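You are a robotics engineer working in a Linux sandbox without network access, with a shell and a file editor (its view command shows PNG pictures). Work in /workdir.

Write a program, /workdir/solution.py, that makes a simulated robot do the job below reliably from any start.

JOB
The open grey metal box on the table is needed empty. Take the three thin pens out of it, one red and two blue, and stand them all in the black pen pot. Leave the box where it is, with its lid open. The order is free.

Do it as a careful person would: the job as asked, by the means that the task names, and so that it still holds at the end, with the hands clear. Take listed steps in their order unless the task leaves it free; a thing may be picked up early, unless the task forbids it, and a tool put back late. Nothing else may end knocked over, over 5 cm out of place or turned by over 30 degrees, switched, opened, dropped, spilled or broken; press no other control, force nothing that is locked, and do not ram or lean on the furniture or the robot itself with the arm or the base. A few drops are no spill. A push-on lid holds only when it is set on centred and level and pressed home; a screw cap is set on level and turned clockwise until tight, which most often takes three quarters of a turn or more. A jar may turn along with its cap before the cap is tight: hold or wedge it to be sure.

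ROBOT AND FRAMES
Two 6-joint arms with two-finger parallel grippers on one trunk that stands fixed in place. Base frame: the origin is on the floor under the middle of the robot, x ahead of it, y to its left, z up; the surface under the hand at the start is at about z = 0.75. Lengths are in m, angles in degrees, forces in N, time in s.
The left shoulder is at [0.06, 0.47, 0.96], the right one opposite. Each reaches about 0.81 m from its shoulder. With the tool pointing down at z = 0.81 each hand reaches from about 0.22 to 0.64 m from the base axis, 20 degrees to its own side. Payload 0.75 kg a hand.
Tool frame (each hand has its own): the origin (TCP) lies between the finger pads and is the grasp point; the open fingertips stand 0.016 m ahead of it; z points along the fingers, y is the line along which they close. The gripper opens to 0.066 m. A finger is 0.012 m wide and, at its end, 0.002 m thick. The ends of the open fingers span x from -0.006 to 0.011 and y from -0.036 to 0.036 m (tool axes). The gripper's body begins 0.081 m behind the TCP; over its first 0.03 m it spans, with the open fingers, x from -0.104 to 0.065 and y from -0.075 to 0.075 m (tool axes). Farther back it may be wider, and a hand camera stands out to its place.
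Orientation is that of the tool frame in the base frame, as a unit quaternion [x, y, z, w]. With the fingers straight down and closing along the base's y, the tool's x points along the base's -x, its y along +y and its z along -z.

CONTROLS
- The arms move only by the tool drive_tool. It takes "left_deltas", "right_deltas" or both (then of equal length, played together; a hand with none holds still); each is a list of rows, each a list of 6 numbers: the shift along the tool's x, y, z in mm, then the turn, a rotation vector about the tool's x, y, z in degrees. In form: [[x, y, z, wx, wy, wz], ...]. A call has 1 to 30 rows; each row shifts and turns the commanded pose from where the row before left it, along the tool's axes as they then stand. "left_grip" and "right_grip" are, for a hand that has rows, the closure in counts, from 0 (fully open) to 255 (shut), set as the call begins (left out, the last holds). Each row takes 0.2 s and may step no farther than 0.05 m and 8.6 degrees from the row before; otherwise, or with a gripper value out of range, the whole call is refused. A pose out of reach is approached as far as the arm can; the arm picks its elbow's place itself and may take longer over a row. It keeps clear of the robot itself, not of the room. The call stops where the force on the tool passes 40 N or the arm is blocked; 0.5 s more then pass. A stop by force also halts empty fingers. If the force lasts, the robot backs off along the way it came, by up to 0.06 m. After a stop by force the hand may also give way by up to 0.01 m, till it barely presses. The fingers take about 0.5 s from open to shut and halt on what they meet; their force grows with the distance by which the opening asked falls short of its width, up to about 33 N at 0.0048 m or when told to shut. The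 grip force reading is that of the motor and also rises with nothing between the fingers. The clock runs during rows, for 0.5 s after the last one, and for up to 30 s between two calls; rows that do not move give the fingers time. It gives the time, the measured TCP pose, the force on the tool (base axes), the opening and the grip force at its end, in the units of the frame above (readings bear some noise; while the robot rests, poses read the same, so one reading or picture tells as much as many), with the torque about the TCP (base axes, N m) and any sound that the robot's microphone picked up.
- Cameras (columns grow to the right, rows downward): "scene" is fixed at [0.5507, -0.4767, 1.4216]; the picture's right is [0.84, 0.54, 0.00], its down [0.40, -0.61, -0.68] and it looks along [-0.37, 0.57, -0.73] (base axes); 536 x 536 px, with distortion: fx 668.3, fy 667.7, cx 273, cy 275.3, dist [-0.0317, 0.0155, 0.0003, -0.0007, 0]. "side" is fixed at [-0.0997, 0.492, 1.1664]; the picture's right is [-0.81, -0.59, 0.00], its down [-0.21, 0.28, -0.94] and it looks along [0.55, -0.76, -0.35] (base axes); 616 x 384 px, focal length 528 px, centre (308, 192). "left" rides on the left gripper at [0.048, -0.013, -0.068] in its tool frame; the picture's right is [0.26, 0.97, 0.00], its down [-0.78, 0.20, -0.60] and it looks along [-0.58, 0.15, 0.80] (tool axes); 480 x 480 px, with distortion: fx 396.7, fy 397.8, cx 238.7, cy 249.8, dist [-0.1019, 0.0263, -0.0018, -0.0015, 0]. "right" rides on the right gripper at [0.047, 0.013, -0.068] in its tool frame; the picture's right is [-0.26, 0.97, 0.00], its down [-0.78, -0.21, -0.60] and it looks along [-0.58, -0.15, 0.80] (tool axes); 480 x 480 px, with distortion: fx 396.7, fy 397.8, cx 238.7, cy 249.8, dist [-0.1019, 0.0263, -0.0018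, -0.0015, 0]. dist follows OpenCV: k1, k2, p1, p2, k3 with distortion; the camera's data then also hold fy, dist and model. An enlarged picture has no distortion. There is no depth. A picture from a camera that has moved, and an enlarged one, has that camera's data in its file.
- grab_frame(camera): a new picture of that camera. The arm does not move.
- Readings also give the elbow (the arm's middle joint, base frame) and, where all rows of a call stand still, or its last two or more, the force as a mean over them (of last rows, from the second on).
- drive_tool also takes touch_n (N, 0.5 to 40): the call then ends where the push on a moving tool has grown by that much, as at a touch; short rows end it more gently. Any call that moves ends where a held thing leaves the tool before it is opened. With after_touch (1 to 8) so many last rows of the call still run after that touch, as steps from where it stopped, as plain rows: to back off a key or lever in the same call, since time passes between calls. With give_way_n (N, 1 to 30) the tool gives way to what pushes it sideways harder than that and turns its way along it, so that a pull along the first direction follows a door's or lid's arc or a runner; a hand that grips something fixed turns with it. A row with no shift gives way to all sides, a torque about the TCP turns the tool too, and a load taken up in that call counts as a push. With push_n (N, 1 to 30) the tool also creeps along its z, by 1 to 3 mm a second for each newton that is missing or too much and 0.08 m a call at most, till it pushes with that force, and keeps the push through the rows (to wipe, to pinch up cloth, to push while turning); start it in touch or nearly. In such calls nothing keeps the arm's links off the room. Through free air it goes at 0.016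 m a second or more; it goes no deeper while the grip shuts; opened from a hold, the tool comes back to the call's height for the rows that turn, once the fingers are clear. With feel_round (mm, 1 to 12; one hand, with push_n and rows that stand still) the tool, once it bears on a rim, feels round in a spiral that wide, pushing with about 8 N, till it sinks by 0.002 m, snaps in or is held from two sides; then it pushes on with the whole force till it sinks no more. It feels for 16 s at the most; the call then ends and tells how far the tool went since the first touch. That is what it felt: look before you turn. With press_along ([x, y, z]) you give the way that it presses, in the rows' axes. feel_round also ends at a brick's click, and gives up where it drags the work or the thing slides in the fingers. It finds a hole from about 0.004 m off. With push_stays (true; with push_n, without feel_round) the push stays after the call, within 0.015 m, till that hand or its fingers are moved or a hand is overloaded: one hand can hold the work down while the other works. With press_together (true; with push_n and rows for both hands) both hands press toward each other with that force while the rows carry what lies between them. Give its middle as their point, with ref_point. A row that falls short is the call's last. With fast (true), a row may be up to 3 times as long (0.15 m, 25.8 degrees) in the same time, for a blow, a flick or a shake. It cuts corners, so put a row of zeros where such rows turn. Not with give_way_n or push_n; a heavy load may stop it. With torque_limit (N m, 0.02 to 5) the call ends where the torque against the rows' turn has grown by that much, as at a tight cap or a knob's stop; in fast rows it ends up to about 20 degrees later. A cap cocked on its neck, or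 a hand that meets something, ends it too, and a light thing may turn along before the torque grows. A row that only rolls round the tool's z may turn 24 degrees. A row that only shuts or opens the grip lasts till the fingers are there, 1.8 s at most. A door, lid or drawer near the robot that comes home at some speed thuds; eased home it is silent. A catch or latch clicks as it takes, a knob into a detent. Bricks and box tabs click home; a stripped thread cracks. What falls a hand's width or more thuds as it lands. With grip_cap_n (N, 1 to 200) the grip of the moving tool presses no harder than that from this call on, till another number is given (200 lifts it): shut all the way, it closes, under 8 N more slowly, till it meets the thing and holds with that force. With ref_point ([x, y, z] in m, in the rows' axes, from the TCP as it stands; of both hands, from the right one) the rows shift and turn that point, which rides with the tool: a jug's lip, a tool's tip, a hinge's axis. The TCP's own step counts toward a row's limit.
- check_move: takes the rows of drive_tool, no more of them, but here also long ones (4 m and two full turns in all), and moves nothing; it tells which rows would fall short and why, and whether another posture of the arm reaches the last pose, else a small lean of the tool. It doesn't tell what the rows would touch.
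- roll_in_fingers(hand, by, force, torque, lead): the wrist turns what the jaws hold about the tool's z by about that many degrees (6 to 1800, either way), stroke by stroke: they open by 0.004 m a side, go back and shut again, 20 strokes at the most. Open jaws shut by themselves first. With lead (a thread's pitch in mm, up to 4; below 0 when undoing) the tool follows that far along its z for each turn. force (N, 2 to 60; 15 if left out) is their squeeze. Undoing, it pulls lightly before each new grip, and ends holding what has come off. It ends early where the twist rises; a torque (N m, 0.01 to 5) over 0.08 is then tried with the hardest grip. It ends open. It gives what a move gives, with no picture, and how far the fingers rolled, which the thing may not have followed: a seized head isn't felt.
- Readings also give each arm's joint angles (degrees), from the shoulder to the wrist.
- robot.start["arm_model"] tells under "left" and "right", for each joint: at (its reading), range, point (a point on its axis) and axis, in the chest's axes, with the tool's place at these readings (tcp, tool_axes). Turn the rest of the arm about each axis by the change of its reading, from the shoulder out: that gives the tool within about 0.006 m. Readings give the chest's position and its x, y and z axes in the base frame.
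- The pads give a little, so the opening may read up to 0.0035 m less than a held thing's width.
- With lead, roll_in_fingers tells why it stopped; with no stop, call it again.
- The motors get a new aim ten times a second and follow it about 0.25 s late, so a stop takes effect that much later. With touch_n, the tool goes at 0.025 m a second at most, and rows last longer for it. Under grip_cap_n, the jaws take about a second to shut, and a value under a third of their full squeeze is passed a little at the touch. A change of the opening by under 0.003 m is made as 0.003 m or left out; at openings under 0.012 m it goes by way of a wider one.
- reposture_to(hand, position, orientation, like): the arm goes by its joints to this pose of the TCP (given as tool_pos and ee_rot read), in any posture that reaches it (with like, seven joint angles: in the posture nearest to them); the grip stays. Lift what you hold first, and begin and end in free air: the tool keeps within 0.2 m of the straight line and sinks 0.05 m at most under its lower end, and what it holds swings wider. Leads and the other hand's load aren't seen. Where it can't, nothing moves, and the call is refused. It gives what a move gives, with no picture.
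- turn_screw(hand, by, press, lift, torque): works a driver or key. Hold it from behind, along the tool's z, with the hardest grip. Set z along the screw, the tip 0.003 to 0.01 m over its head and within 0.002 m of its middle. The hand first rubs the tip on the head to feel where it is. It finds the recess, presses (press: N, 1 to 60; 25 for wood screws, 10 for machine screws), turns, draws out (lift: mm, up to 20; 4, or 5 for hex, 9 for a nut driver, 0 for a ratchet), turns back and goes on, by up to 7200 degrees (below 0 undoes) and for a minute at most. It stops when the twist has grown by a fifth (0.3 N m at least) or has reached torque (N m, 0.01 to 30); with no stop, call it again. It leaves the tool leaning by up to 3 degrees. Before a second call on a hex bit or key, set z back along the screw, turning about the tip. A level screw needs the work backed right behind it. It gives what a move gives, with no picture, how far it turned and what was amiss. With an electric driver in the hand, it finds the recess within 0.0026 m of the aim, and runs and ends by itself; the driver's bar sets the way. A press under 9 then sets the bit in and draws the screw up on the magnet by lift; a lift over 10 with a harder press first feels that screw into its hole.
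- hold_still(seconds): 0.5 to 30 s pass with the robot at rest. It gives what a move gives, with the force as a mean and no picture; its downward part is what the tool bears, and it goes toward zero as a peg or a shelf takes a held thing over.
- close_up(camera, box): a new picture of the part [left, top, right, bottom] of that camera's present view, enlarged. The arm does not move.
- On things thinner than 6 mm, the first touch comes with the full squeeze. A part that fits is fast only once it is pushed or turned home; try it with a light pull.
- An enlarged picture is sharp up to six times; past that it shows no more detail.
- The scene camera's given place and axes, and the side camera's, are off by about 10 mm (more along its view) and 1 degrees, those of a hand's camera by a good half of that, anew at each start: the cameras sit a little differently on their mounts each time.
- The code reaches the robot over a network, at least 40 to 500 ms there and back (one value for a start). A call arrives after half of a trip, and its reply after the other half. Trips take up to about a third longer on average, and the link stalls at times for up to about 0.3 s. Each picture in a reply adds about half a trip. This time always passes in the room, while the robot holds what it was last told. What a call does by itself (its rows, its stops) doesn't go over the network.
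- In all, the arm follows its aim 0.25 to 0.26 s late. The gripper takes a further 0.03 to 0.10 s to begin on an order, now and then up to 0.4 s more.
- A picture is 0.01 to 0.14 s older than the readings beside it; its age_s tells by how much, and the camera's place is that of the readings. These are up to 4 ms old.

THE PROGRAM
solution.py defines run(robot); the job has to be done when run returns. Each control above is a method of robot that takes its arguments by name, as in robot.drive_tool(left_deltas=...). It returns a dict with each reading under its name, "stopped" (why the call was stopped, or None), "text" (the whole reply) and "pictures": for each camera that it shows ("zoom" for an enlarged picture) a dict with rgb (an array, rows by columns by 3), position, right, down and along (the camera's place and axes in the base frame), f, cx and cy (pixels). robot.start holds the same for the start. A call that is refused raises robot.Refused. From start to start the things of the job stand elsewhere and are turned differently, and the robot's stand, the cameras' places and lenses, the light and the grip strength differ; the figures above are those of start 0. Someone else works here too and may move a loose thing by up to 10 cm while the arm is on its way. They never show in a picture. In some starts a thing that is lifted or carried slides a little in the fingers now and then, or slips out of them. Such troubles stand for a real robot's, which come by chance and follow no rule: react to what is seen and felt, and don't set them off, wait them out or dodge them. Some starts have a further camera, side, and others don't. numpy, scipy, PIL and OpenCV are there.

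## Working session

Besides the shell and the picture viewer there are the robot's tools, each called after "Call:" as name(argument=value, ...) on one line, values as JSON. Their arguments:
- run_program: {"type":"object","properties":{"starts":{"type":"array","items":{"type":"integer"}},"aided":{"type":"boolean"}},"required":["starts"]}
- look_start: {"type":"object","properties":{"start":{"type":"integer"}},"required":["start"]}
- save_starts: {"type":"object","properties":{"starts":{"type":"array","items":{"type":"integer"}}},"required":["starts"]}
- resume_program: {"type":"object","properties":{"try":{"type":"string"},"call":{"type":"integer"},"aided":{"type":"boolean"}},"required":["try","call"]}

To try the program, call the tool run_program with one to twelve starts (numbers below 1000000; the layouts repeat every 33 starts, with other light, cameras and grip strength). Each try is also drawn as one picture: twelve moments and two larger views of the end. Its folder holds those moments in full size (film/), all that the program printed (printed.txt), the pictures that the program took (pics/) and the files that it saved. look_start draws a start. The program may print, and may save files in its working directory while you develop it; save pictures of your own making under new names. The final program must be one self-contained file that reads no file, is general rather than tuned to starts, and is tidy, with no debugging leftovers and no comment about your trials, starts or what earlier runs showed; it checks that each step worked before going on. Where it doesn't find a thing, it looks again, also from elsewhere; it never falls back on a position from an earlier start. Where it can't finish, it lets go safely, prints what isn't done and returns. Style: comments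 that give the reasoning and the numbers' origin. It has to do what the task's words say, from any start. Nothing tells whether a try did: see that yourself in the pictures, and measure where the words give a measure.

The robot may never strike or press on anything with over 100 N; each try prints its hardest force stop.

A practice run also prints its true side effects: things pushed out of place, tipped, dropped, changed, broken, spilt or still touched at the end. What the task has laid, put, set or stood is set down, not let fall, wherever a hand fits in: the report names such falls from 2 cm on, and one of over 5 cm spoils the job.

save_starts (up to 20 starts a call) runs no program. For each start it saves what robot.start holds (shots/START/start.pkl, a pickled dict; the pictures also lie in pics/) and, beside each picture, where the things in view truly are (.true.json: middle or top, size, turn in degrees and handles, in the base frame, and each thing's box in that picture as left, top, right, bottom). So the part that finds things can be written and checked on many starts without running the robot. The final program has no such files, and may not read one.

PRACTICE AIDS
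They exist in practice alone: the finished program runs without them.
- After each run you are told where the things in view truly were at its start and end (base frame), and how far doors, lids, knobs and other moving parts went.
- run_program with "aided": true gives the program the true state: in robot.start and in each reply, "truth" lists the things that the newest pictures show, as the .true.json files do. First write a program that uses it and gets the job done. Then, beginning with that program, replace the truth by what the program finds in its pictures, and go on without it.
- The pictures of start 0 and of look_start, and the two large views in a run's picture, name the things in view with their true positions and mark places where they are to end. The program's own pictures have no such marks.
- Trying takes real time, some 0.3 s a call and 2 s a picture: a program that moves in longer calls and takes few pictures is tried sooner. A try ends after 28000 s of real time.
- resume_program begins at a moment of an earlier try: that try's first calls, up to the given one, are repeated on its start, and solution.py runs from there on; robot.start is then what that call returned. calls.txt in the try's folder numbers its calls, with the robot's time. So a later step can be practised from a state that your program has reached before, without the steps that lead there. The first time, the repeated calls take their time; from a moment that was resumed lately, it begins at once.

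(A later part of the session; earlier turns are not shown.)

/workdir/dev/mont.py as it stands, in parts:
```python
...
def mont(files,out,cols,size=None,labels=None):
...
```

View /workdir/pics/m.png

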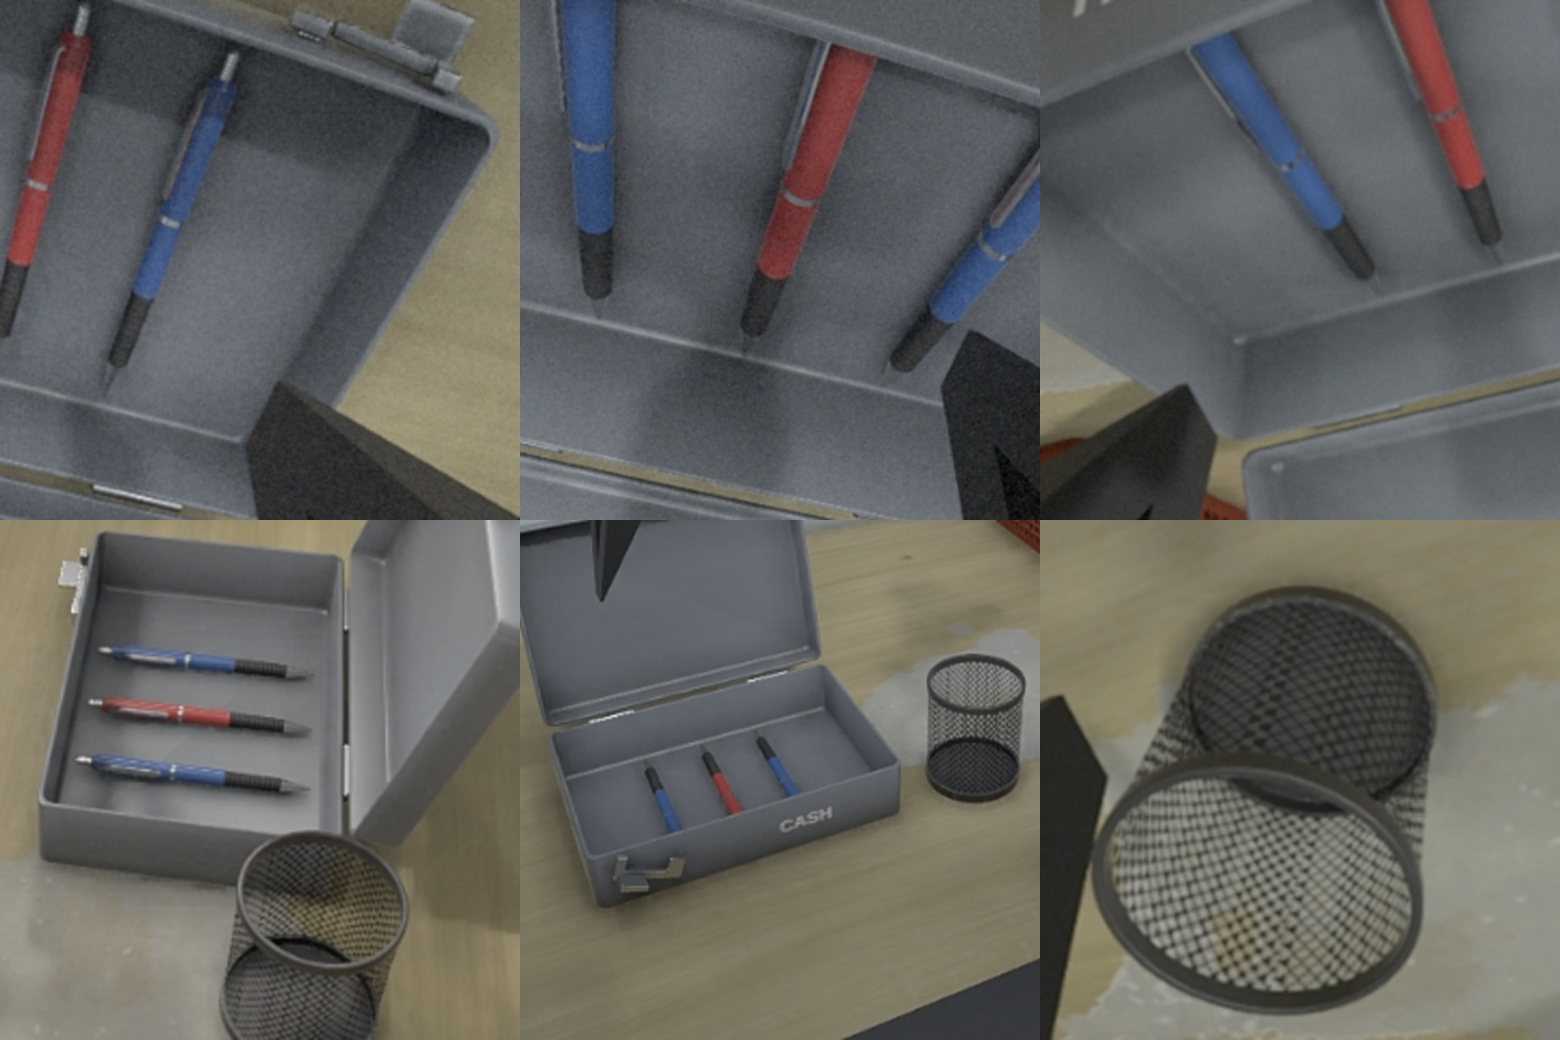

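```bash
cd /workdir && ls . dev runs && cat dev/lib0.py && cat dev/fingerfit.py
```

```text
.:
dev
pics
runs
shots
solution.py
start0

dev:
colors.py
e1.py
e2.py
e3.py
errmodel.py
fingerfit.py
fingerfit2.py
lib0.py
mont.py
mounts.pkl
mounts2.pkl
penfit.py
poseerr.pkl
rect.py
summ.py
truepose.py

runs:
003_start0
004_start11
005_start6
006_start6
007_start25
007_start28
007_start37
007_start4
import numpy as np, pickle, cv2
from scipy.spatial.transform import Rotation as Rot
def rv(v): return Rot.from_rotvec(v).as_matrix()
def unit(v):
    v=np.asarray(v,float); return v/np.linalg.norm(v)
class Kin:
    def __init__(s,start,side):
        m=start['arm_model'][side]; k=[0,1,3,4,5,6]
        c=np.array(start['chest position'])
        s.at=np.radians(np.array(m['at'])[k]); s.rng=np.radians(np.array(m['range'])[k])
        s.pt=np.array(m['point'])[k]+c; s.ax=np.array([unit(a) for a in np.array(m['axis'])[k]])
        s.p0=np.array(m['tcp'])+c; s.R0=Rot.from_matrix(np.array(m['tool_axes']).T).as_matrix()
    def fk(s,q,jac=False):
        R=np.eye(3);t=np.zeros(3);P=[];A=[]
        for i in range(6):
            P.append(R@s.pt[i]+t);A.append(R@s.ax[i])
            Q=rv(s.ax[i]*(q[i]-s.at[i])); t=t+R@(s.pt[i]-Q@s.pt[i]); R=R@Q
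        p=R@s.p0+t; Rt=R@s.R0
        if jac:
            J=np.array([np.r_[np.cross(a,p-o),a] for a,o in zip(A,P)]).T
            return p,Rt,J
        return p,Rt
    def ik(s,p,R,q):
        q=np.array(q,float)
        for _ in range(60):
            pp,RR,J=s.fk(q,True)
            e=np.r_[p-pp,Rot.from_matrix(R@RR.T).as_rotvec()]
            if np.abs(e).max()<1e-6: break
            d=np.linalg.solve(J.T@J+1e-5*np.eye(6),J.T@e); q+=d*min(1,0.3/np.abs(d).max())
        return q,np.abs(e).max()
class Hand:
    def __init__(s,robot,side,log):
        s.robot=robot;s.side=side;s.kin=Kin(robot.start,side);s.log=log;s.read(robot.start);s.cp=s.p.copy();s.cR=s.R.copy()
    def read(s,r):
        d=s.side; s.p=np.array(r[d+'_tool_pos']);s.R=Rot.from_quat(r[d+'_ee_rot']).as_matrix()
        s.q=np.radians(np.array(r[d+'_joint angles'])[[0,1,3,4,5,6]]);s.F=np.array(r[d+'_force']);s.gap=r[d+'_finger_gap'];s.r=r
    def go(s,p,R=None,grip=None,step=0.03,extra=0,**kw):
        R=s.cR if R is None else R; p=np.array(p,float)
        w=Rot.from_matrix(s.cR.T@R).as_rotvec()
        n=max(1,int(np.ceil(max(np.linalg.norm(p-s.cp)/step,np.degrees(np.linalg.norm(w))/7))))
        rows=[];Rk=s.cR
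        for i in range(n):
            rows.append([*(Rk.T@(p-s.cp)/n*1000).tolist(),*np.degrees(w/n).tolist()]);Rk=Rk@rv(w/n)
        rows+=[[0]*6]*extra
        for i in range(0,len(rows),30):
            a={s.side+'_deltas':rows[i:i+30],**kw}
            if grip is not None:a[s.side+'_grip']=grip
            r=s.robot.drive_tool(**a)
        s.cp=p;s.cR=R;s.read(r)
        qc,e=s.kin.ik(p,R,s.q)
        s.log.append(dict(kind='go',side=s.side,cp=p,cR=R,qc=qc,r={k:v for k,v in r.items() if k not in('pictures',)}))
        say(s.side,'cmd',np.round(p,3),'err',np.round((s.p-p)*1000,1),np.round(np.degrees(Rot.from_matrix(s.R@R.T).as_rotvec()),1),'dq',np.round(np.degrees(s.q-qc),2),'q',np.round(np.degrees(s.q)),'F',s.F,'gap',s.gap,r['stopped'] or '')
        return r
    def shot(s,cam=None,box=None,tag=''):
        cam=cam or s.side
        r=s.robot.close_up(camera=cam,box=box) if box else s.robot.grab_frame(camera=cam)
        pic=list(r['pictures'].values())[0]
        s.log.append(dict(kind='pic',side=s.side,cam=cam,tag=tag,pic=pic,q=s.q,p=s.p,R=s.R,gap=s.gap,truth=r.get('truth')))
        return pic
def toolR(yaw=0,tilt=0,lean=0):
    return (Rot.from_euler('z',yaw,degrees=True)*Rot.from_euler('x',lean,degrees=True)*Rot.from_euler('y',180-tilt,degrees=True)).as_matrix()
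def project(c,X):
    Y=(np.atleast_2d(X)-c['position'])@np.c_[c['right'],c['down'],c['along']]
    x=Y[:,0]/Y[:,2];y=Y[:,1]/Y[:,2]
    if 'dist' in c:
        k1,k2,p1,p2,k3=c['dist'];r2=x*x+y*y;g=1+k1*r2+k2*r2*r2
        x,y=x*g+2*p1*x*y+p2*(r2+2*x*x),y*g+p1*(r2+2*y*y)+2*p2*x*y
    return np.c_[c['f']*x+c['cx'],c.get('fy',c['f'])*y+c['cy']]
def zoombox(c,X,half):
    u=project(c,X)[0];r=half*c['f']/np.linalg.norm(np.array(X)-c['position']);h,w=c['rgb'].shape[:2]
    u=np.clip(u,[r,r],[w-r,h-r])
    return [int(max(0,u[0]-r)),int(max(0,u[1]-r)),int(min(w,u[0]+r)),int(min(h,u[1]+r))]
def things(r,name): return [t for t in r['truth'] if t['name']==name and 'centre' in t]
def lookR(start,side,campos,target,up=(0,0,1)):
    """tool pose that puts the hand camera at campos looking at target"""
    c=start['pictures'][side];R=Rot.from_quat(start[side+'_ee_rot']).as_matrix();p=np.array(start[side+'_tool_pos'])
    Rc=R.T@np.c_[c['right'],c['down'],c['along']];pc=R.T@(c['position']-p)
    a=unit(np.array(target)-campos);r=unit(np.cross(up,a));d=np.cross(a,r)
    Rt=Rot.from_matrix(np.c_[r,d,a]@Rc.T).as_matrix()
    return np.array(campos)-Rt@pc,Rt
def say(*a):
    with open('say.txt','a') as f: print(*a,file=f)
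import pickle,numpy as np,cv2,sys,itertools
sys.path.insert(0,'dev')
from lib0 import *
from scipy.ndimage import map_coordinates
from scipy.optimize import least_squares
def tool_cam(c,p,R):
    c=dict(c);M=R.T@np.c_[c['right'],c['down'],c['along']];c['M']=Rot.from_matrix(M).as_matrix();c['o']=R.T@(c['position']-p);return c
def pj(c,X,v):
    M=rv(v[3:])@c['M'];d=dict(c,position=c['o']+v[:3],right=M[:,0],down=M[:,1],along=M[:,2]);return project(d,X)
def model(m,g):
    xa,ya,za,xb,yb,zb,dxa,dya,dxb,dyb=m;P=[];Q=[];C=[]
    for sg in(1,-1):
        A=np.array([xa,sg*(g+ya),za]);B=np.array([xb,sg*(g+yb),zb]);da=np.array([dxa,sg*dya,-1]);db=np.array([dxb,sg*dyb,-1])
        for t in np.linspace(0.002,0.03,12): P.append(A+t*da);Q.append(A+(t+.001)*da);C.append(-sg)
        for t in np.linspace(0.002,0.04,14): P.append(B+t*db);Q.append(B+(t+.001)*db);C.append(sg)
        for t in np.linspace(0.15,0.85,8): P.append(A+t*(B-A));Q.append(A+(t+.1)*(B-A));C.append(sg)
    return np.array(P),np.array(Q),np.array(C)
def normals(c,m,g,v):
    P,Q,C=model(m,g);u=pj(c,P,v);t=pj(c,Q,v)-u;t/=np.linalg.norm(t,axis=1)[:,None]
    return u,np.c_[-t[:,1],t[:,0]]*C[:,None]
def samp(I,u): return map_coordinates(I,[u[...,1],u[...,0]],order=1,cval=np.nan)
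def coarse(c,m,g):
    I=np.log(cv2.GaussianBlur(c['rgb'].astype(np.float32).mean(2),(0,0),1.5)+5);best=(-9,None)
    _,n=normals(c,m,g,np.zeros(6));P=model(m,g)[0]
    G=np.array(list(itertools.product(np.arange(-14,15,1.)/1e3,np.arange(-14,15,1.)/1e3,np.arange(-14,15,2.)/1e3)))
    u=pj(c,(P[None]-G[:,None]).reshape(-1,3),np.zeros(6)).reshape(len(G),-1,2)
    s=np.nan_to_num(np.clip(samp(I,u+4*n)-samp(I,u-4*n),-0.5,0.7),nan=0.1).mean(1)
    return np.r_[G[s.argmax()],0,0,0],s.max()
def edges(c,m,g,v,w):
    I=cv2.GaussianBlur(c['rgb'].astype(np.float32).mean(2),(0,0),0.8);u,n=normals(c,m,g,v);t=np.arange(-w,w+.01,.25)
    S=samp(I,u[:,None]+t[None,:,None]*n[:,None]);D=np.gradient(S,axis=1)*4;ok=np.isfinite(D).all(1);D=np.nan_to_num(D)
    k=np.clip(D.argmax(1),1,len(t)-2);i=np.arange(len(k));ok&=(D[i,k]>4)
    W=np.clip(D-0.6*D[i,k][:,None],0,None)*(np.abs(t[None]-t[k][:,None])<2.5)
    tt=(W*t).sum(1)/(W.sum(1)+1e-9)
    return u+tt[:,None]*n,n,ok
def resid(c,m,g,v,E):
    e,n,ok=E;return (((pj(c,model(m,g)[0],v)-e)*n).sum(1))[ok]
if __name__=='__main__':
    m=np.array([0.0085,0.003,0.014,-0.0035,0.001,0.014,0.27,0.33,-0.27,0.08]);cams=[]
    for s in range(40):
        d=pickle.load(open(f'shots/{s}/start.pkl','rb'))
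        for h in('left','right'):
            cams.append(tool_cam(d['pictures'][h],np.array(d[h+'_tool_pos']),Rot.from_quat(d[h+'_ee_rot']).as_matrix()))
    g=0.033;V=[coarse(c,m,g)[0] for c in cams];pr=np.r_[[1/0.004]*3,[1/0.008]*3]*0.3
    from scipy.sparse import lil_matrix
    for w in(12,8,4,3):
        E=[edges(c,m,g,v,w) for c,v in zip(cams,V)]
        def f(x):
            return np.concatenate([np.r_[resid(c,x[:10],g,x[10+6*i:16+6*i],E[i]),x[10+6*i:16+6*i]*pr] for i,c in enumerate(cams)])
        x0=np.r_[m,np.concatenate(V)];S=lil_matrix((len(f(x0)),len(x0)),dtype=int);S[:,:10]=1;k=0
        for i in range(len(cams)): n=E[i][2].sum()+6;S[k:k+n,10+6*i:16+6*i]=1;k+=n
        s=least_squares(f,x0,jac_sparsity=S,loss='soft_l1',f_scale=0.5,x_scale='jac',max_nfev=40);m=s.x[:10];V=list(s.x[10:].reshape(-1,6))
        print(w,np.round(m,4),np.median(np.abs(s.fun)),np.round(np.mean(V,0),4),np.round(np.std(V,0),4))
    print(np.round(np.array(V)[:12]*[1e3,1e3,1e3,57,57,57],1)); print(np.abs(np.array(V)).max(0), np.mean(V[::2],0),np.mean(V[1::2],0))
    print([round(float(np.median(np.abs(resid(c,m,g,v,e)))),2) for c,v,e in zip(cams,V,E)])
    pickle.dump((m,V),open('dev/mounts.pkl','wb'))
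```

```bash
cd /workdir && cat dev/penfit.py && cat dev/e3.py && cat dev/rect.py dev/mont.py && cat shots/0/pics/*scene.true.json | head -80
```

```text
from fingerfit import *
FM=np.array([0.0096,0.0002,0.017,-0.0005,-0.0001,0.0161,0.1873,0.4779,-0.3685,0.1039])
def mount(cs):
    v=coarse(cs[-1][0],FM,cs[-1][1])[0];pr=np.r_[[1/0.005]*3,[1/0.008]*3]*0.3
    for w in(6,3):
        E=[edges(c,FM,g,v,w) for c,g in cs]
        v=least_squares(lambda x:np.concatenate([resid(c,FM,g,x,e) for (c,g),e in zip(cs,E)]+[x*pr]),v,loss='soft_l1',f_scale=0.5).x
    c=cs[0][0];return c['o']+v[:3],rv(v[3:])@c['M']
def posed(pic,p,R,mt):
    M=R@mt[1];return dict(pic,position=p+R@mt[0],right=M[:,0],down=M[:,1],along=M[:,2])
def chroma(pic,col):
    im=cv2.GaussianBlur(pic['rgb'].astype(np.float32),(0,0),0.7);R,G,B=im.transpose(2,0,1)
    return ((B-R)/(B+R+20),B-R,im.mean(2)) if col=='b' else ((R-G)/(R+G+20),R-G,im.mean(2))
def frame(c,P,d):
    v=c['position']-P;v=v-np.outer(v@d,d);v/=np.linalg.norm(v,axis=1)[:,None];return v,np.cross(d,v)
def measure(c,ch,top,d,reach):
    s=np.arange(0.014,0.087,0.002);s=s[np.abs(s-0.0573)>0.005];P=top+s[:,None]*d;v,n=frame(c,P,d);t=np.arange(-reach,reach,0.0001)
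    U=project(c,(P[:,None]+t[None,:,None]*n[:,None]).reshape(-1,3)).reshape(len(s),len(t),2);S=samp(ch[0],U);out=[]
    for i in range(len(s)):
        y=S[i]
        if not np.isfinite(y).all():continue
        pk=np.percentile(y[y>0.2],60) if (y>0.2).sum()>50 else 0
        if pk<0.25:continue
        bg=np.median(y[y<0.17]) if (y<0.17).any() else 0
        k=np.where(y>(pk+bg)/2)[0]
        if k[0]<5 or k[-1]>len(t)-6 or not 0.0065<t[k[-1]]-t[k[0]]<0.013:continue
        out.append((s[i],U[i,k[0]],U[i,k[-1]],t[k[0]],t[k[-1]]))
    return out
def marks(c,ch,top,d):
    s=np.arange(0.035,0.115,0.0001);P=top+s[:,None]*d;v,n=frame(c,P,d)
    Q=np.stack([P+0.005*(v*np.cos(a)+n*np.sin(a)) for a in(-.5,-.25,0,.25,.5)]);U=project(c,Q.reshape(-1,3)).reshape(5,-1,2)
    y=samp(ch[0],U).mean(0);z=samp(ch[1],U).mean(0)
    if not np.isfinite(y[150:]).all() or (y>0.25).sum()<100:return None
    k=np.where(y>0.22)[0][-1];lv=np.median(z[max(k-150,0):k-30]);k=np.where(z[:k+30]>lv/2)[0][-1]
    if k<400:return None
    a,b=k-400,k-230;w=np.nan_to_num(np.clip(lv*0.7-z[a:b],0,None))
    if w.sum()<1:return None
    j=int(round((w*np.arange(a,b)).sum()/w.sum()));return U[2,j],U[2,k]
def ray(c,u):
    u=np.atleast_2d(u);K=np.array([[c['f'],0,c['cx']],[0,c.get('fy',c['f']),c['cy']],[0,0,1]])
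    x=cv2.undistortPointsIter(u.reshape(-1,1,2).astype(float),K,np.array(c.get('dist',np.zeros(5)),float),None,None,(3,20,1e-9)).reshape(-1,2)
    r=np.c_[x,np.ones(len(x))];return r/np.linalg.norm(r,axis=1)[:,None]
def moved(c,x,pivot):
    Q=rv(x[3:]);return dict(c,position=pivot+Q@(c['position']-pivot)+x[:3],right=Q@c['right'],down=Q@c['down'],along=Q@c['along'])
def truepose(c,pivot,cen,rad=0.005):
    ch={k:chroma(c,k) for k in'br'};d=np.array([1.,0,0]);pens=[(cen+[-0.071,y,0],k) for y,k in((-0.05,'b'),(0,'r'),(0.05,'b'))]
    best=(-1,0)
    for dx in np.arange(-0.05,0.051,0.005):
      for dy in np.arange(-0.04,0.041,0.003):
        for yaw in(-0.08,0,0.08):
            x=np.r_[dx,dy,0,0,0,yaw];cc=moved(c,x,pivot);sc=sum(np.nansum(np.clip(samp(ch[k][0],project(cc,t+np.arange(0.01,0.089,0.005)[:,None]*d)),0,0.3))-np.nansum(np.clip(samp(ch[k][0],project(cc,t+np.arange(0.093,0.12,0.005)[:,None]*d)),0,0.3)) for t,k in pens)
            if sc>best[0]:best=(sc,x)
    x=best[1]
    for reach in(0.018,0.012,0.009,0.009):
        cc=moved(c,x,pivot);obs=[]
        for t,k in pens:
            m=measure(cc,ch[k],t,d,reach)
            if len(m)<6:continue
            mk=marks(cc,ch[k],t,d);obs.append((t,ray(c,[a[1] for a in m]),ray(c,[a[2] for a in m]),None if mk is None else ray(c,mk),np.array([a[0] for a in m])))
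        if len(obs)<3:return None
        def f(x,parts=False):
            cc=moved(c,x,pivot);M=np.c_[cc['right'],cc['down'],cc['along']];o=cc['position'];res=[];W=[];K=[]
            for t,ra,rb,mk,s in obs:
                e=[]
                for r in(ra,rb):
                    n=np.cross(r@M.T,d);n/=np.linalg.norm(n,axis=1)[:,None];e.append(n@(t-o))
                res.append((e[0]+e[1])/2/0.0002);W.append(np.c_[s,np.abs(e[0]-e[1]),np.linalg.norm(t+s[:,None]*d-o,axis=1)])
                if mk is not None:
                    for r,s0 in zip(mk@M.T,(0.0573,0.0891)):
                        v,n=frame(cc,t[None],d);Q=t+0.005*v[0];ss=((o-Q)+r*(((Q-o)@v[0])/(r@v[0])))@d;res.append([(ss-s0)/0.0003]);K.append(ss-s0)
            return (W,K) if parts else np.concatenate(res+[x[:3]/0.05,x[3:]/0.2])
        x=least_squares(f,x,loss='soft_l1').x
    return x,f(x,True),np.median(np.abs(f(x)))
if __name__=='__main__':
    data=[]
    for s in(4,25,28,37):
        log=pickle.load(open(f'runs/007_start{s}/log.pkl','rb'));cen=np.array(things(log[0]['r'],'cash box')[0]['centre']);cen=np.array([cen[0]-0.002,cen[1],0.759])
        for h in('left','right'):
            mt=mount([(tool_cam(l['pic'],l['p'],l['R']),l['gap']/2) for l in log if l['kind']=='pic' and l['tag']=='gap' and l['side']==h])
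            for l in log:
                if l['kind']=='go':g=l
                if l['kind']=='pic' and l['tag']=='box' and l['side']==h:
                    c=posed(l['pic'],l['p'],l['R'],mt);r=truepose(c,l['p'],cen)
                    if r is None:print(s,h,'none');continue
                    x,(W,K),e=r;W=np.vstack(W)
                    print(s,h[0],np.round(np.degrees(l['q'])).astype(int),'dp',np.round(x[:3]*1e3,1),'dw',np.round(np.degrees(x[3:]),1),'e %.1f'%e,'w %.2f'%(1e3*np.median(W[:,1])),'K',np.round(np.abs(K).max()*1e3,1) if len(K) else None,len(K))
                    data.append(dict(s=s,h=h,x=x,q=l['q'],qc=g['qc'],p=l['p'],R=l['R'],W=W,K=K,start=log[0]['r']['arm_model']))
    pickle.dump(data,open('dev/poseerr.pkl','wb'))
def run(robot):
    log=[dict(kind='start',r=robot.start)];L=Hand(robot,'left',log);Rr=Hand(robot,'right',log)
    box=np.array(things(robot.start,'cash box')[0]['centre'])
    try:
        for H,O in((L,Rr),(Rr,L)):
            sg=1 if O.side=='left' else -1
            O.go([0.3,0.36*sg,1.03],toolR())
            if H is L:
                for g in(80,160,0):
                    O.go(O.cp,grip=g,extra=3);O.shot(tag='gap')
            else:
                for g in(80,160,0):
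                    O.go(O.cp,grip=g,extra=3);O.shot(tag='gap')
            for dy,dist,yaw,tilt,lean in [(0,0.2,0,5,0),(0,0.2,0,30,0),(0,0.13,0,30,0),(0,0.07,0,30,0),(0,0.13,0,30,0),(0.04,0.15,0,30,0),(-0.04,0.15,0,30,0),(0,0.17,0,25,15),(0,0.17,0,25,-15),(0,0.2,30,20,0),(0,0.2,-30,20,0),(0,0.2,0,5,0)]:
                R=toolR(yaw,tilt,lean);p=np.array([box[0]-0.02-(0.03 if tilt<10 else 0),box[1]+dy,0.77])-dist*R[:,2]
                q,e=H.kin.ik(p,R,H.q)
                if e>1e-4 or q[2]<np.radians(42): continue
                r=H.go(p,R,grip=0)
                if r['stopped']: H.cp,H.cR=H.p,H.R
                H.shot(tag='box')
    finally:
        pickle.dump(log,open('log.pkl','wb'))
import sys;sys.path.insert(0,'dev')
from lib0 import *
def rect(pic,o,u,v,ur,vr,s=3,gain=1.0,grid=10):
    U,V=np.meshgrid(np.arange(ur[0],ur[1],1/s),np.arange(vr[0],vr[1],1/s))
    X=o+(U.reshape(-1,1)*u+V.reshape(-1,1)*v)/1000
    m=project(pic,X).reshape(*U.shape,2).astype(np.float32)
    im=cv2.remap(np.clip(pic['rgb'][...,::-1]*gain,0,255).astype(np.uint8),m[...,0],m[...,1],cv2.INTER_CUBIC)
    o_=im.copy()
    for a in range(ur[0],ur[1],grid):
        cv2.line(o_,(int((a-ur[0])*s),0),(int((a-ur[0])*s),9999),(0,255,255) if a%50==0 else (255,255,0),1)
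        if a%20==0:cv2.putText(im,str(a),(int((a-ur[0])*s),12),0,0.4,(0,255,255));cv2.putText(o_,str(a),(int((a-ur[0])*s),12),0,0.4,(0,255,255))
    for a in range(vr[0],vr[1],grid):
        cv2.line(o_,(0,int((a-vr[0])*s)),(9999,int((a-vr[0])*s)),(0,255,255) if a%50==0 else (255,255,0),1)
        if a%20==0:cv2.putText(im,str(a),(0,int((a-vr[0])*s)),0,0.4,(0,255,255));cv2.putText(o_,str(a),(0,int((a-vr[0])*s)),0,0.4,(0,255,255))
    return cv2.addWeighted(im,0.75,o_,0.25,0)
if __name__=='__main__':
    log=pickle.load(open('runs/006_start6/log.pkl','rb'));out=[]
    for i,l in enumerate(log):
        if l['kind']=='go': r=l['r']
        if l['kind']=='pic' and l['cam']=='right' and len(out)<2:
            R=Rot.from_quat(r['left_ee_rot']).as_matrix();p=np.array(r['left_tool_pos'])
            out.append(rect(l['pic'],p,R[:,len(out)],R[:,2],(-130,100),(-230,40),gain=2.5))
    cv2.imwrite('pics/m.png',np.hstack(out))
import sys,cv2,numpy as np
def mont(files,out,cols,size=None,labels=None):
    ims=[]
    for i,f in enumerate(files):
        im=cv2.imread(f) if isinstance(f,str) else f.copy()
        if size: 
            s=min(size[0]/im.shape[1],size[1]/im.shape[0]); im=cv2.resize(im,None,fx=s,fy=s,interpolation=cv2.INTER_AREA)
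            c=np.zeros((size[1],size[0],3),np.uint8); c[:im.shape[0],:im.shape[1]]=im; im=c
        if labels: cv2.putText(im,str(labels[i]),(4,16),0,0.55,(0,255,255),2)
        ims.append(im)
    while len(ims)%cols: ims.append(np.zeros_like(ims[0]))
    cv2.imwrite(out,np.vstack([np.hstack(ims[i:i+cols]) for i in range(0,len(ims),cols)]))
if __name__=='__main__':
    out=sys.argv[1]; cols=int(sys.argv[2]); sz=int(sys.argv[3]); fs=sys.argv[4:]
    mont(fs,out,cols,(sz,sz),[f.split('/')[-1][:-4] if 'shots' not in f else f.split('/')[1] for f in fs])
{"time_s": 0.0, "things": [{"name": "pen", "centre": [0.4, 0.0, 0.759], "size": [0.142, 0.012, 0.01], "yaw": 0.0, "tilt": 0, "foot_top_z": [0.754, 0.764], "box": [315, 333, 421, 385]}, {"name": "pen pot", "top": [0.377, -0.154, 0.754], "size": [0.055, 0.055], "yaw": -100.0}, {"name": "pen", "centre": [0.4, 0.05, 0.759], "size": [0.142, 0.012, 0.01], "yaw": 0.0, "tilt": 0, "foot_top_z": [0.754, 0.764], "box": [334, 308, 438, 356]}, {"name": "pen", "centre": [0.4, 0.1, 0.759], "size": [0.142, 0.012, 0.01], "yaw": 0.0, "tilt": 0, "foot_top_z": [0.754, 0.764], "box": [352, 284, 453, 328]}, {"name": "cash box hook", "centre": [0.309, 0.139, 0.782], "handles": [[0.302, 0.148, 0.782]], "moves": "turns", "axis": [-1.0, 0.0, 0.0], "pivot": [0.312, 0.115, 0.78], "now": 70.0, "shut_open": [0.0, 70.0], "box": [344, 233, 364, 260]}, {"name": "pen pot", "centre": [0.377, -0.154, 0.799], "size": [0.08, 0.08, 0.098], "yaw": -100.0, "tilt": 0, "foot_top_z": [0.75, 0.848], "box": [245, 370, 328, 487]}, {"name": "cash box lid", "centre": [0.53, 0.05, 0.883], "handles": [[0.537, 0.05, 0.974]], "moves": "turns", "axis": [0.0, 1.0, 0.0], "pivot": [0.486, 0.05, 0.803], "now": 105.0, "shut_open": [0.0, 105.0], "box": [416, 203, 551, 429]}, {"name":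 "cash box", "centre": [0.402, 0.05, 0.776], "size": [0.25, 0.175, 0.053], "yaw": -90.0, "tilt": 0, "foot_top_z": [0.75, 0.803], "box": [278, 230, 488, 439]}, {"name": "left drawer of the table", "centre": [0.498, 0.26, 0.655], "handles": [[0.307, 0.26, 0.665]], "moves": "slides", "axis": [-1.0, 0.0, 0.0], "now": 0.0, "shut_open": [0.0, 0.31]}, {"name": "right drawer of the table", "centre": [0.498, -0.34, 0.655], "handles": [[0.307, -0.34, 0.665]], "moves": "slides", "axis": [-1.0, 0.0, 0.0], "now": 0.0, "shut_open": [0.0, 0.31]}]}
```

```bash
cd /workdir && python dev/mont.py pics/m.png 4 400 shots/{0,6,26,32}/pics/*scene.png shots/{0,6,26,32}/pics/*left.png shots/{0,6,26,32}/pics/*right.png && cat > dev/lay.py <<'E'
import json,glob,pickle,numpy as np
for s in range(40):
    d=pickle.load(open(f'shots/{s}/start.pkl','rb'))
    T=[]
    for f in glob.glob(f'shots/{s}/pics/*.true.json'): T+=json.load(open(f))['things']
    b=[t for t in T if t['name']=='cash box'][0]['centre'];p=[t for t in T if t['name']=='pen pot' and 'centre' in t]
    o={t['name']:t.get('centre') for t in T if not any(k in t['name'] for k in('pen','cash','drawer'))}
    print(s,b[:2],p[0]['centre'][:2] if p else None,'side' in d['pictures'],np.round(d['pictures']['scene']['position'],2),d['pictures']['scene']['rgb'].shape[:2],round(d['pictures']['scene']['f']),o)
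E
python dev/lay.py
```

```text
0 [0.402, 0.05] [0.377, -0.154] True [ 0.55 -0.48  1.42] (536, 536) 668 {}
1 [0.452, 0.07] [0.475, -0.155] True [ 0.58 -0.46  1.45] (536, 536) 601 {}
2 [0.502, 0.228] [0.414, -0.094] True [0.8  0.44 1.45] (536, 536) 608 {}
3 [0.577, 0.15] [0.475, -0.045] True [ 0.78 -0.3   1.45] (536, 536) 585 {}
4 [0.452, 0.007] [0.35, -0.262] True [ 0.72 -0.36  1.48] (536, 536) 642 {'small flat parcel': [0.626, -0.345, 0.761], 'long flat parcel': [0.686, -0.357, 0.814], 'red basket': [0.71, -0.41, 0.81]}
5 [0.498, 0.1] [0.564, -0.097] True [ 0.5  -0.52  1.39] (536, 536) 640 {}
6 [0.498, 0.05] [0.471, -0.235] True [0.5  0.39 1.47] (536, 536) 623 {}
7 [0.452, 0.175] [0.484, -0.061] True [ 0.51 -0.41  1.45] (536, 536) 607 {}
8 [0.502, 0.239] [0.438, 0.037] True [-0.18  0.4   1.32] (536, 536) 557 {}
9 [0.452, 0.242] [0.347, 0.004] True [ 0.6  -0.2   1.56] (536, 536) 704 {}
10 [0.452, 0.168] [0.365, -0.035] True [-0.18  0.48  1.28] (536, 536) 575 {}
11 [0.36, 0.05] [0.418, -0.224] True [ 0.66 -0.46  1.43] (536, 536) 559 {'small flat parcel': [0.626, -0.445, 0.761]}
12 [0.452, 0.246] [0.545, -0.068] True [0.61 0.64 1.46] (536, 536) 687 {}
13 [0.418, 0.15] [0.377, -0.156] True [0.26 0.59 1.37] (536, 536) 704 {}
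14 [0.452, -0.01] [0.326, -0.249] True [0.5  0.49 1.33] (536, 536) 663 {'small flat parcel': [0.626, -0.395, 0.761], 'long flat parcel': [0.686, -0.407, 0.814]}
15 [0.387, 0.15] [0.265, -0.068] True [0.77 0.14 1.44] (536, 536) 704 {}
16 [0.452, -0.072] [0.436, -0.344] True [0.62 0.24 1.47] (536, 536) 603 {'small flat parcel': [0.626, -0.394, 0.761], 'long flat parcel': [0.686, -0.406, 0.814], 'red basket': [0.71, -0.46, 0.81], 'square parcel': [0.648, -0.581, 0.77], 'thin stick parcel': [0.693, -0.522, 0.766], 'big parcel': [0.77, -0.407, 0.786], 'tiny parcel': [0.734, -0.585, 0.761]}
17 [0.429, 0.15] [0.413, -0.136] True [-0.09  0.38  1.45] (536, 536) 515 {}
18 [0.452, 0.231] [0.38, -0.128] True [-0.16  0.33  1.5 ] (536, 536) 472 {}
19 [0.434, 0.05] [0.31, -0.202] True [-0.13 -0.49  1.34] (536, 536) 686 {}
20 [0.502, -0.027] [0.562, -0.218] True [0.65 0.42 1.38] (536, 536) 645 {'small flat parcel': [0.676, -0.444, 0.761]}
21 [0.371, 0.05] [0.384, -0.318] True [ 0.77 -0.31  1.47] (536, 536) 598 {'small flat parcel': [0.626, -0.445, 0.761]}
22 [0.452, -0.036] [0.375, -0.358] True [ 0.76 -0.4   1.47] (536, 536) 627 {'small flat parcel': [0.626, -0.345, 0.761], 'long flat parcel': [0.686, -0.357, 0.814]}
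23 [0.452, 0.291] [0.401, 0.022] True [-0.25  0.38  1.3 ] (536, 536) 574 {}
24 [0.407, 0.1] [0.319, -0.183] True [0.71 0.2  1.48] (536, 536) 633 {}
25 [0.452, 0.017] [0.402, -0.183] True [ 0.75 -0.41  1.38] (536, 536) 660 {'small flat parcel': [0.626, -0.345, 0.761], 'long flat parcel': [0.686, -0.357, 0.814], 'red basket': [0.71, -0.41, 0.81]}
26 [0.521, 0.05] [0.516, -0.194] True [0.62 0.52 1.34] (536, 536) 652 {}
27 [0.455, 0.15] [0.504, -0.142] True [0.35 0.61 1.39] (536, 536) 660 {}
28 [0.419, 0.05] [0.364, -0.178] True [ 0.58 -0.58  1.32] (536, 536) 649 {}
29 [0.452, 0.007] [0.397, -0.35] True [ 0.72 -0.5   1.46] (536, 536) 571 {'small flat parcel': [0.626, -0.344, 0.761], 'long flat parcel': [0.686, -0.356, 0.814], 'red basket': [0.71, -0.41, 0.81]}
30 [0.504, 0.05] [0.429, -0.192] True [ 0.76 -0.57  1.75] (536, 536) 704 {}
31 [0.452, -0.079] [0.404, -0.28] True [0.59 0.41 1.29] (536, 536) 669 {'small flat parcel': [0.626, -0.395, 0.761], 'long flat parcel': [0.686, -0.407, 0.814]}
32 [0.533, 0.1] [0.615, -0.123] True [0.52 0.62 1.31] (536, 536) 704 {}
33 [0.402, 0.05] [0.377, -0.154] True [ 0.73 -0.27  1.43] (536, 536) 626 {}
34 [0.452, 0.07] [0.475, -0.155] True [-0.06  0.46  1.33] (536, 536) 704 {}
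35 [0.502, 0.228] [0.414, -0.094] True [ 0.71 -0.27  1.53] (536, 536) 502 {}
36 [0.577, 0.15] [0.475, -0.045] True [ 0.72 -0.34  1.45] (536, 536) 584 {}
37 [0.452, 0.007] [0.35, -0.262] True [ 0.63 -0.42  1.5 ] (536, 536) 622 {'small flat parcel': [0.626, -0.345, 0.761], 'long flat parcel': [0.686, -0.357, 0.814], 'red basket': [0.71, -0.41, 0.81], 'thin stick parcel': [0.693, -0.472, 0.766], 'big parcel': [0.77, -0.357, 0.786], 'square parcel': [0.648, -0.531, 0.77]}
38 [0.498, 0.1] [0.564, -0.097] True [ 0.66 -0.47  1.4 ] (536, 536) 600 {}
39 [0.498, 0.05] [0.471, -0.235] True [0.75 0.23 1.48] (536, 536) 603 {}
```

View /workdir/pics/m.png

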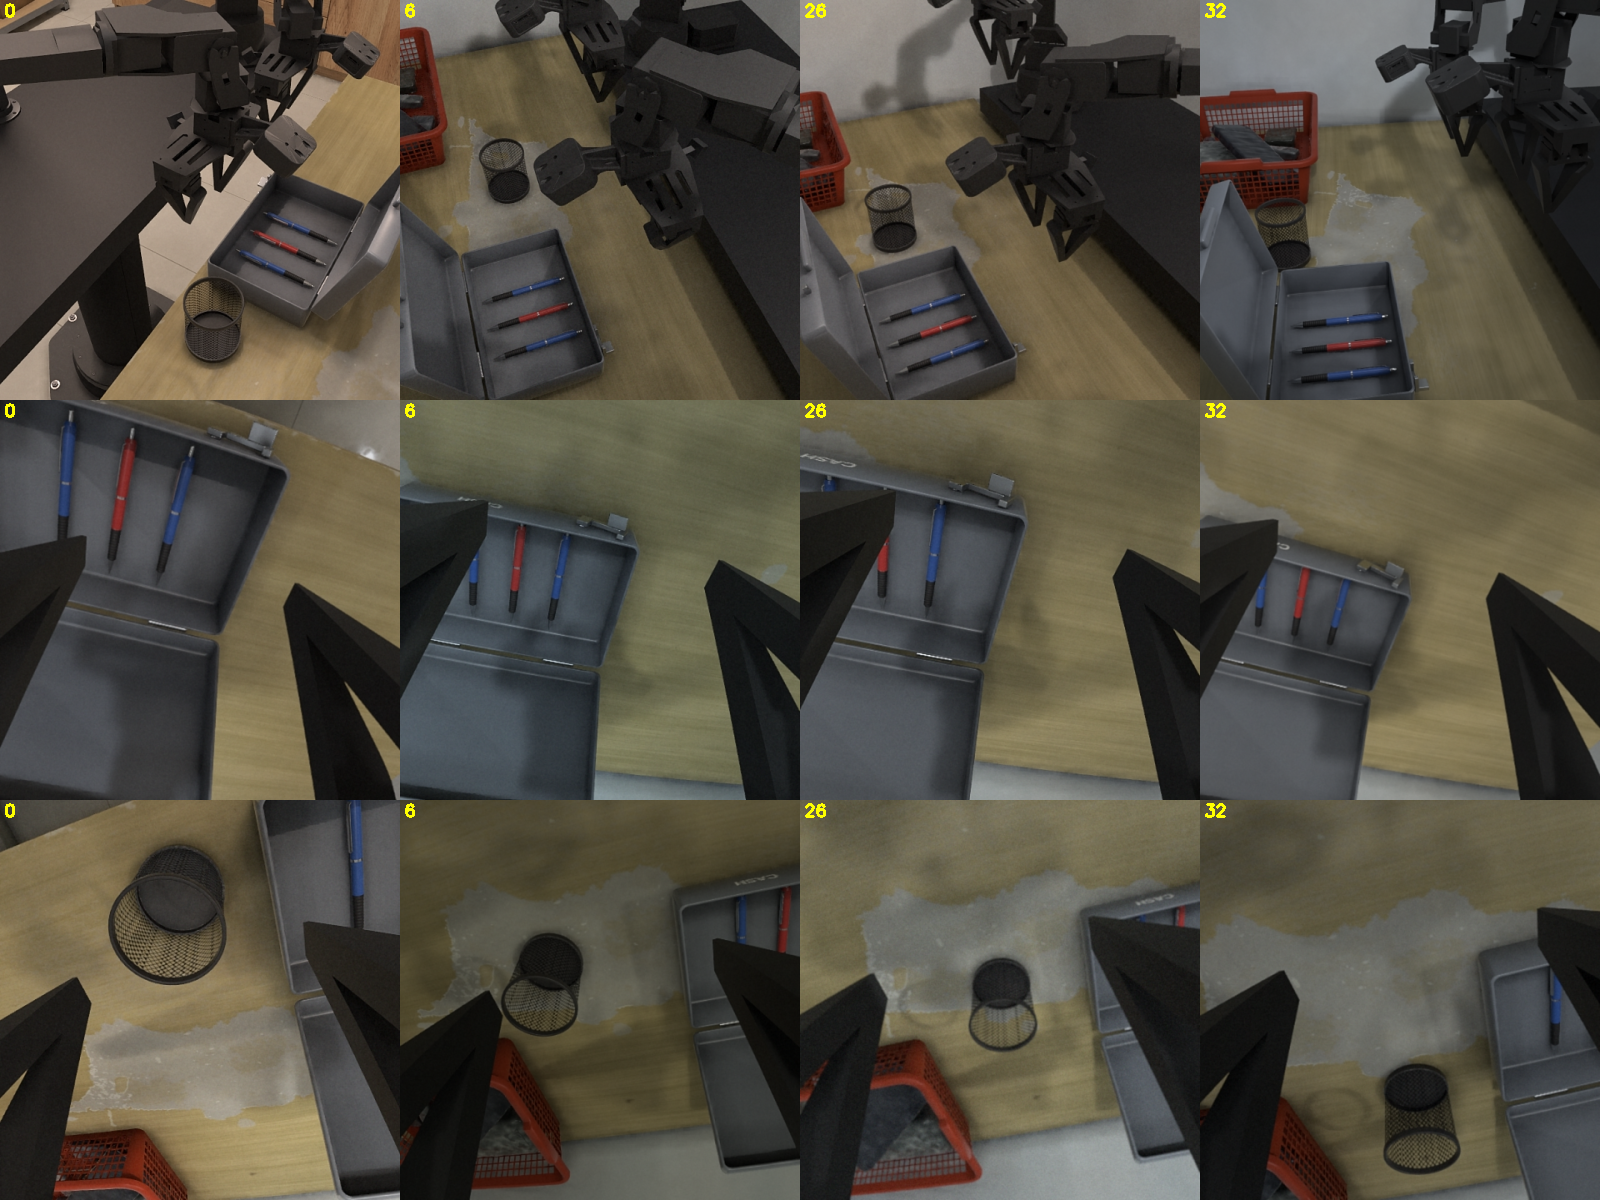

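```bash
cd /workdir && cat > dev/t1.py <<'E'
import pickle,numpy as np,cv2,sys
sys.path.insert(0,'dev')
from mont import mont
ims=[]
def add(pic):
    rgb=pic['rgb'].astype(np.float32)
    B=np.log(cv2.GaussianBlur(rgb[...,2],(0,0),1.0)+8);Y=np.log(cv2.GaussianBlur(rgb.mean(2),(0,0),1.0)+8)
    C=B-np.log(cv2.GaussianBlur(rgb[...,0],(0,0),1.0)+8)
    g=lambda a:cv2.cvtColor(np.clip(a,0,255).astype(np.uint8),cv2.COLOR_GRAY2BGR)
    ims.extend([np.clip(rgb[...,::-1]*1.5,0,255).astype(np.uint8),g(128+600*(B-cv2.GaussianBlur(B,(0,0),8))),g(128+600*(Y-cv2.GaussianBlur(Y,(0,0),8))),g(160+250*C)])
for s,k in((4,2),(25,3),(28,5)):
    log=pickle.load(open(f'runs/007_start{s}/log.pkl','rb'))
    add([l for l in log if l['kind']=='pic' and l['tag']=='box'][k]['pic'])
mont(ims,'pics/m.png',4,(440,440))
E
python dev/t1.py
```

```text
(no output)
```

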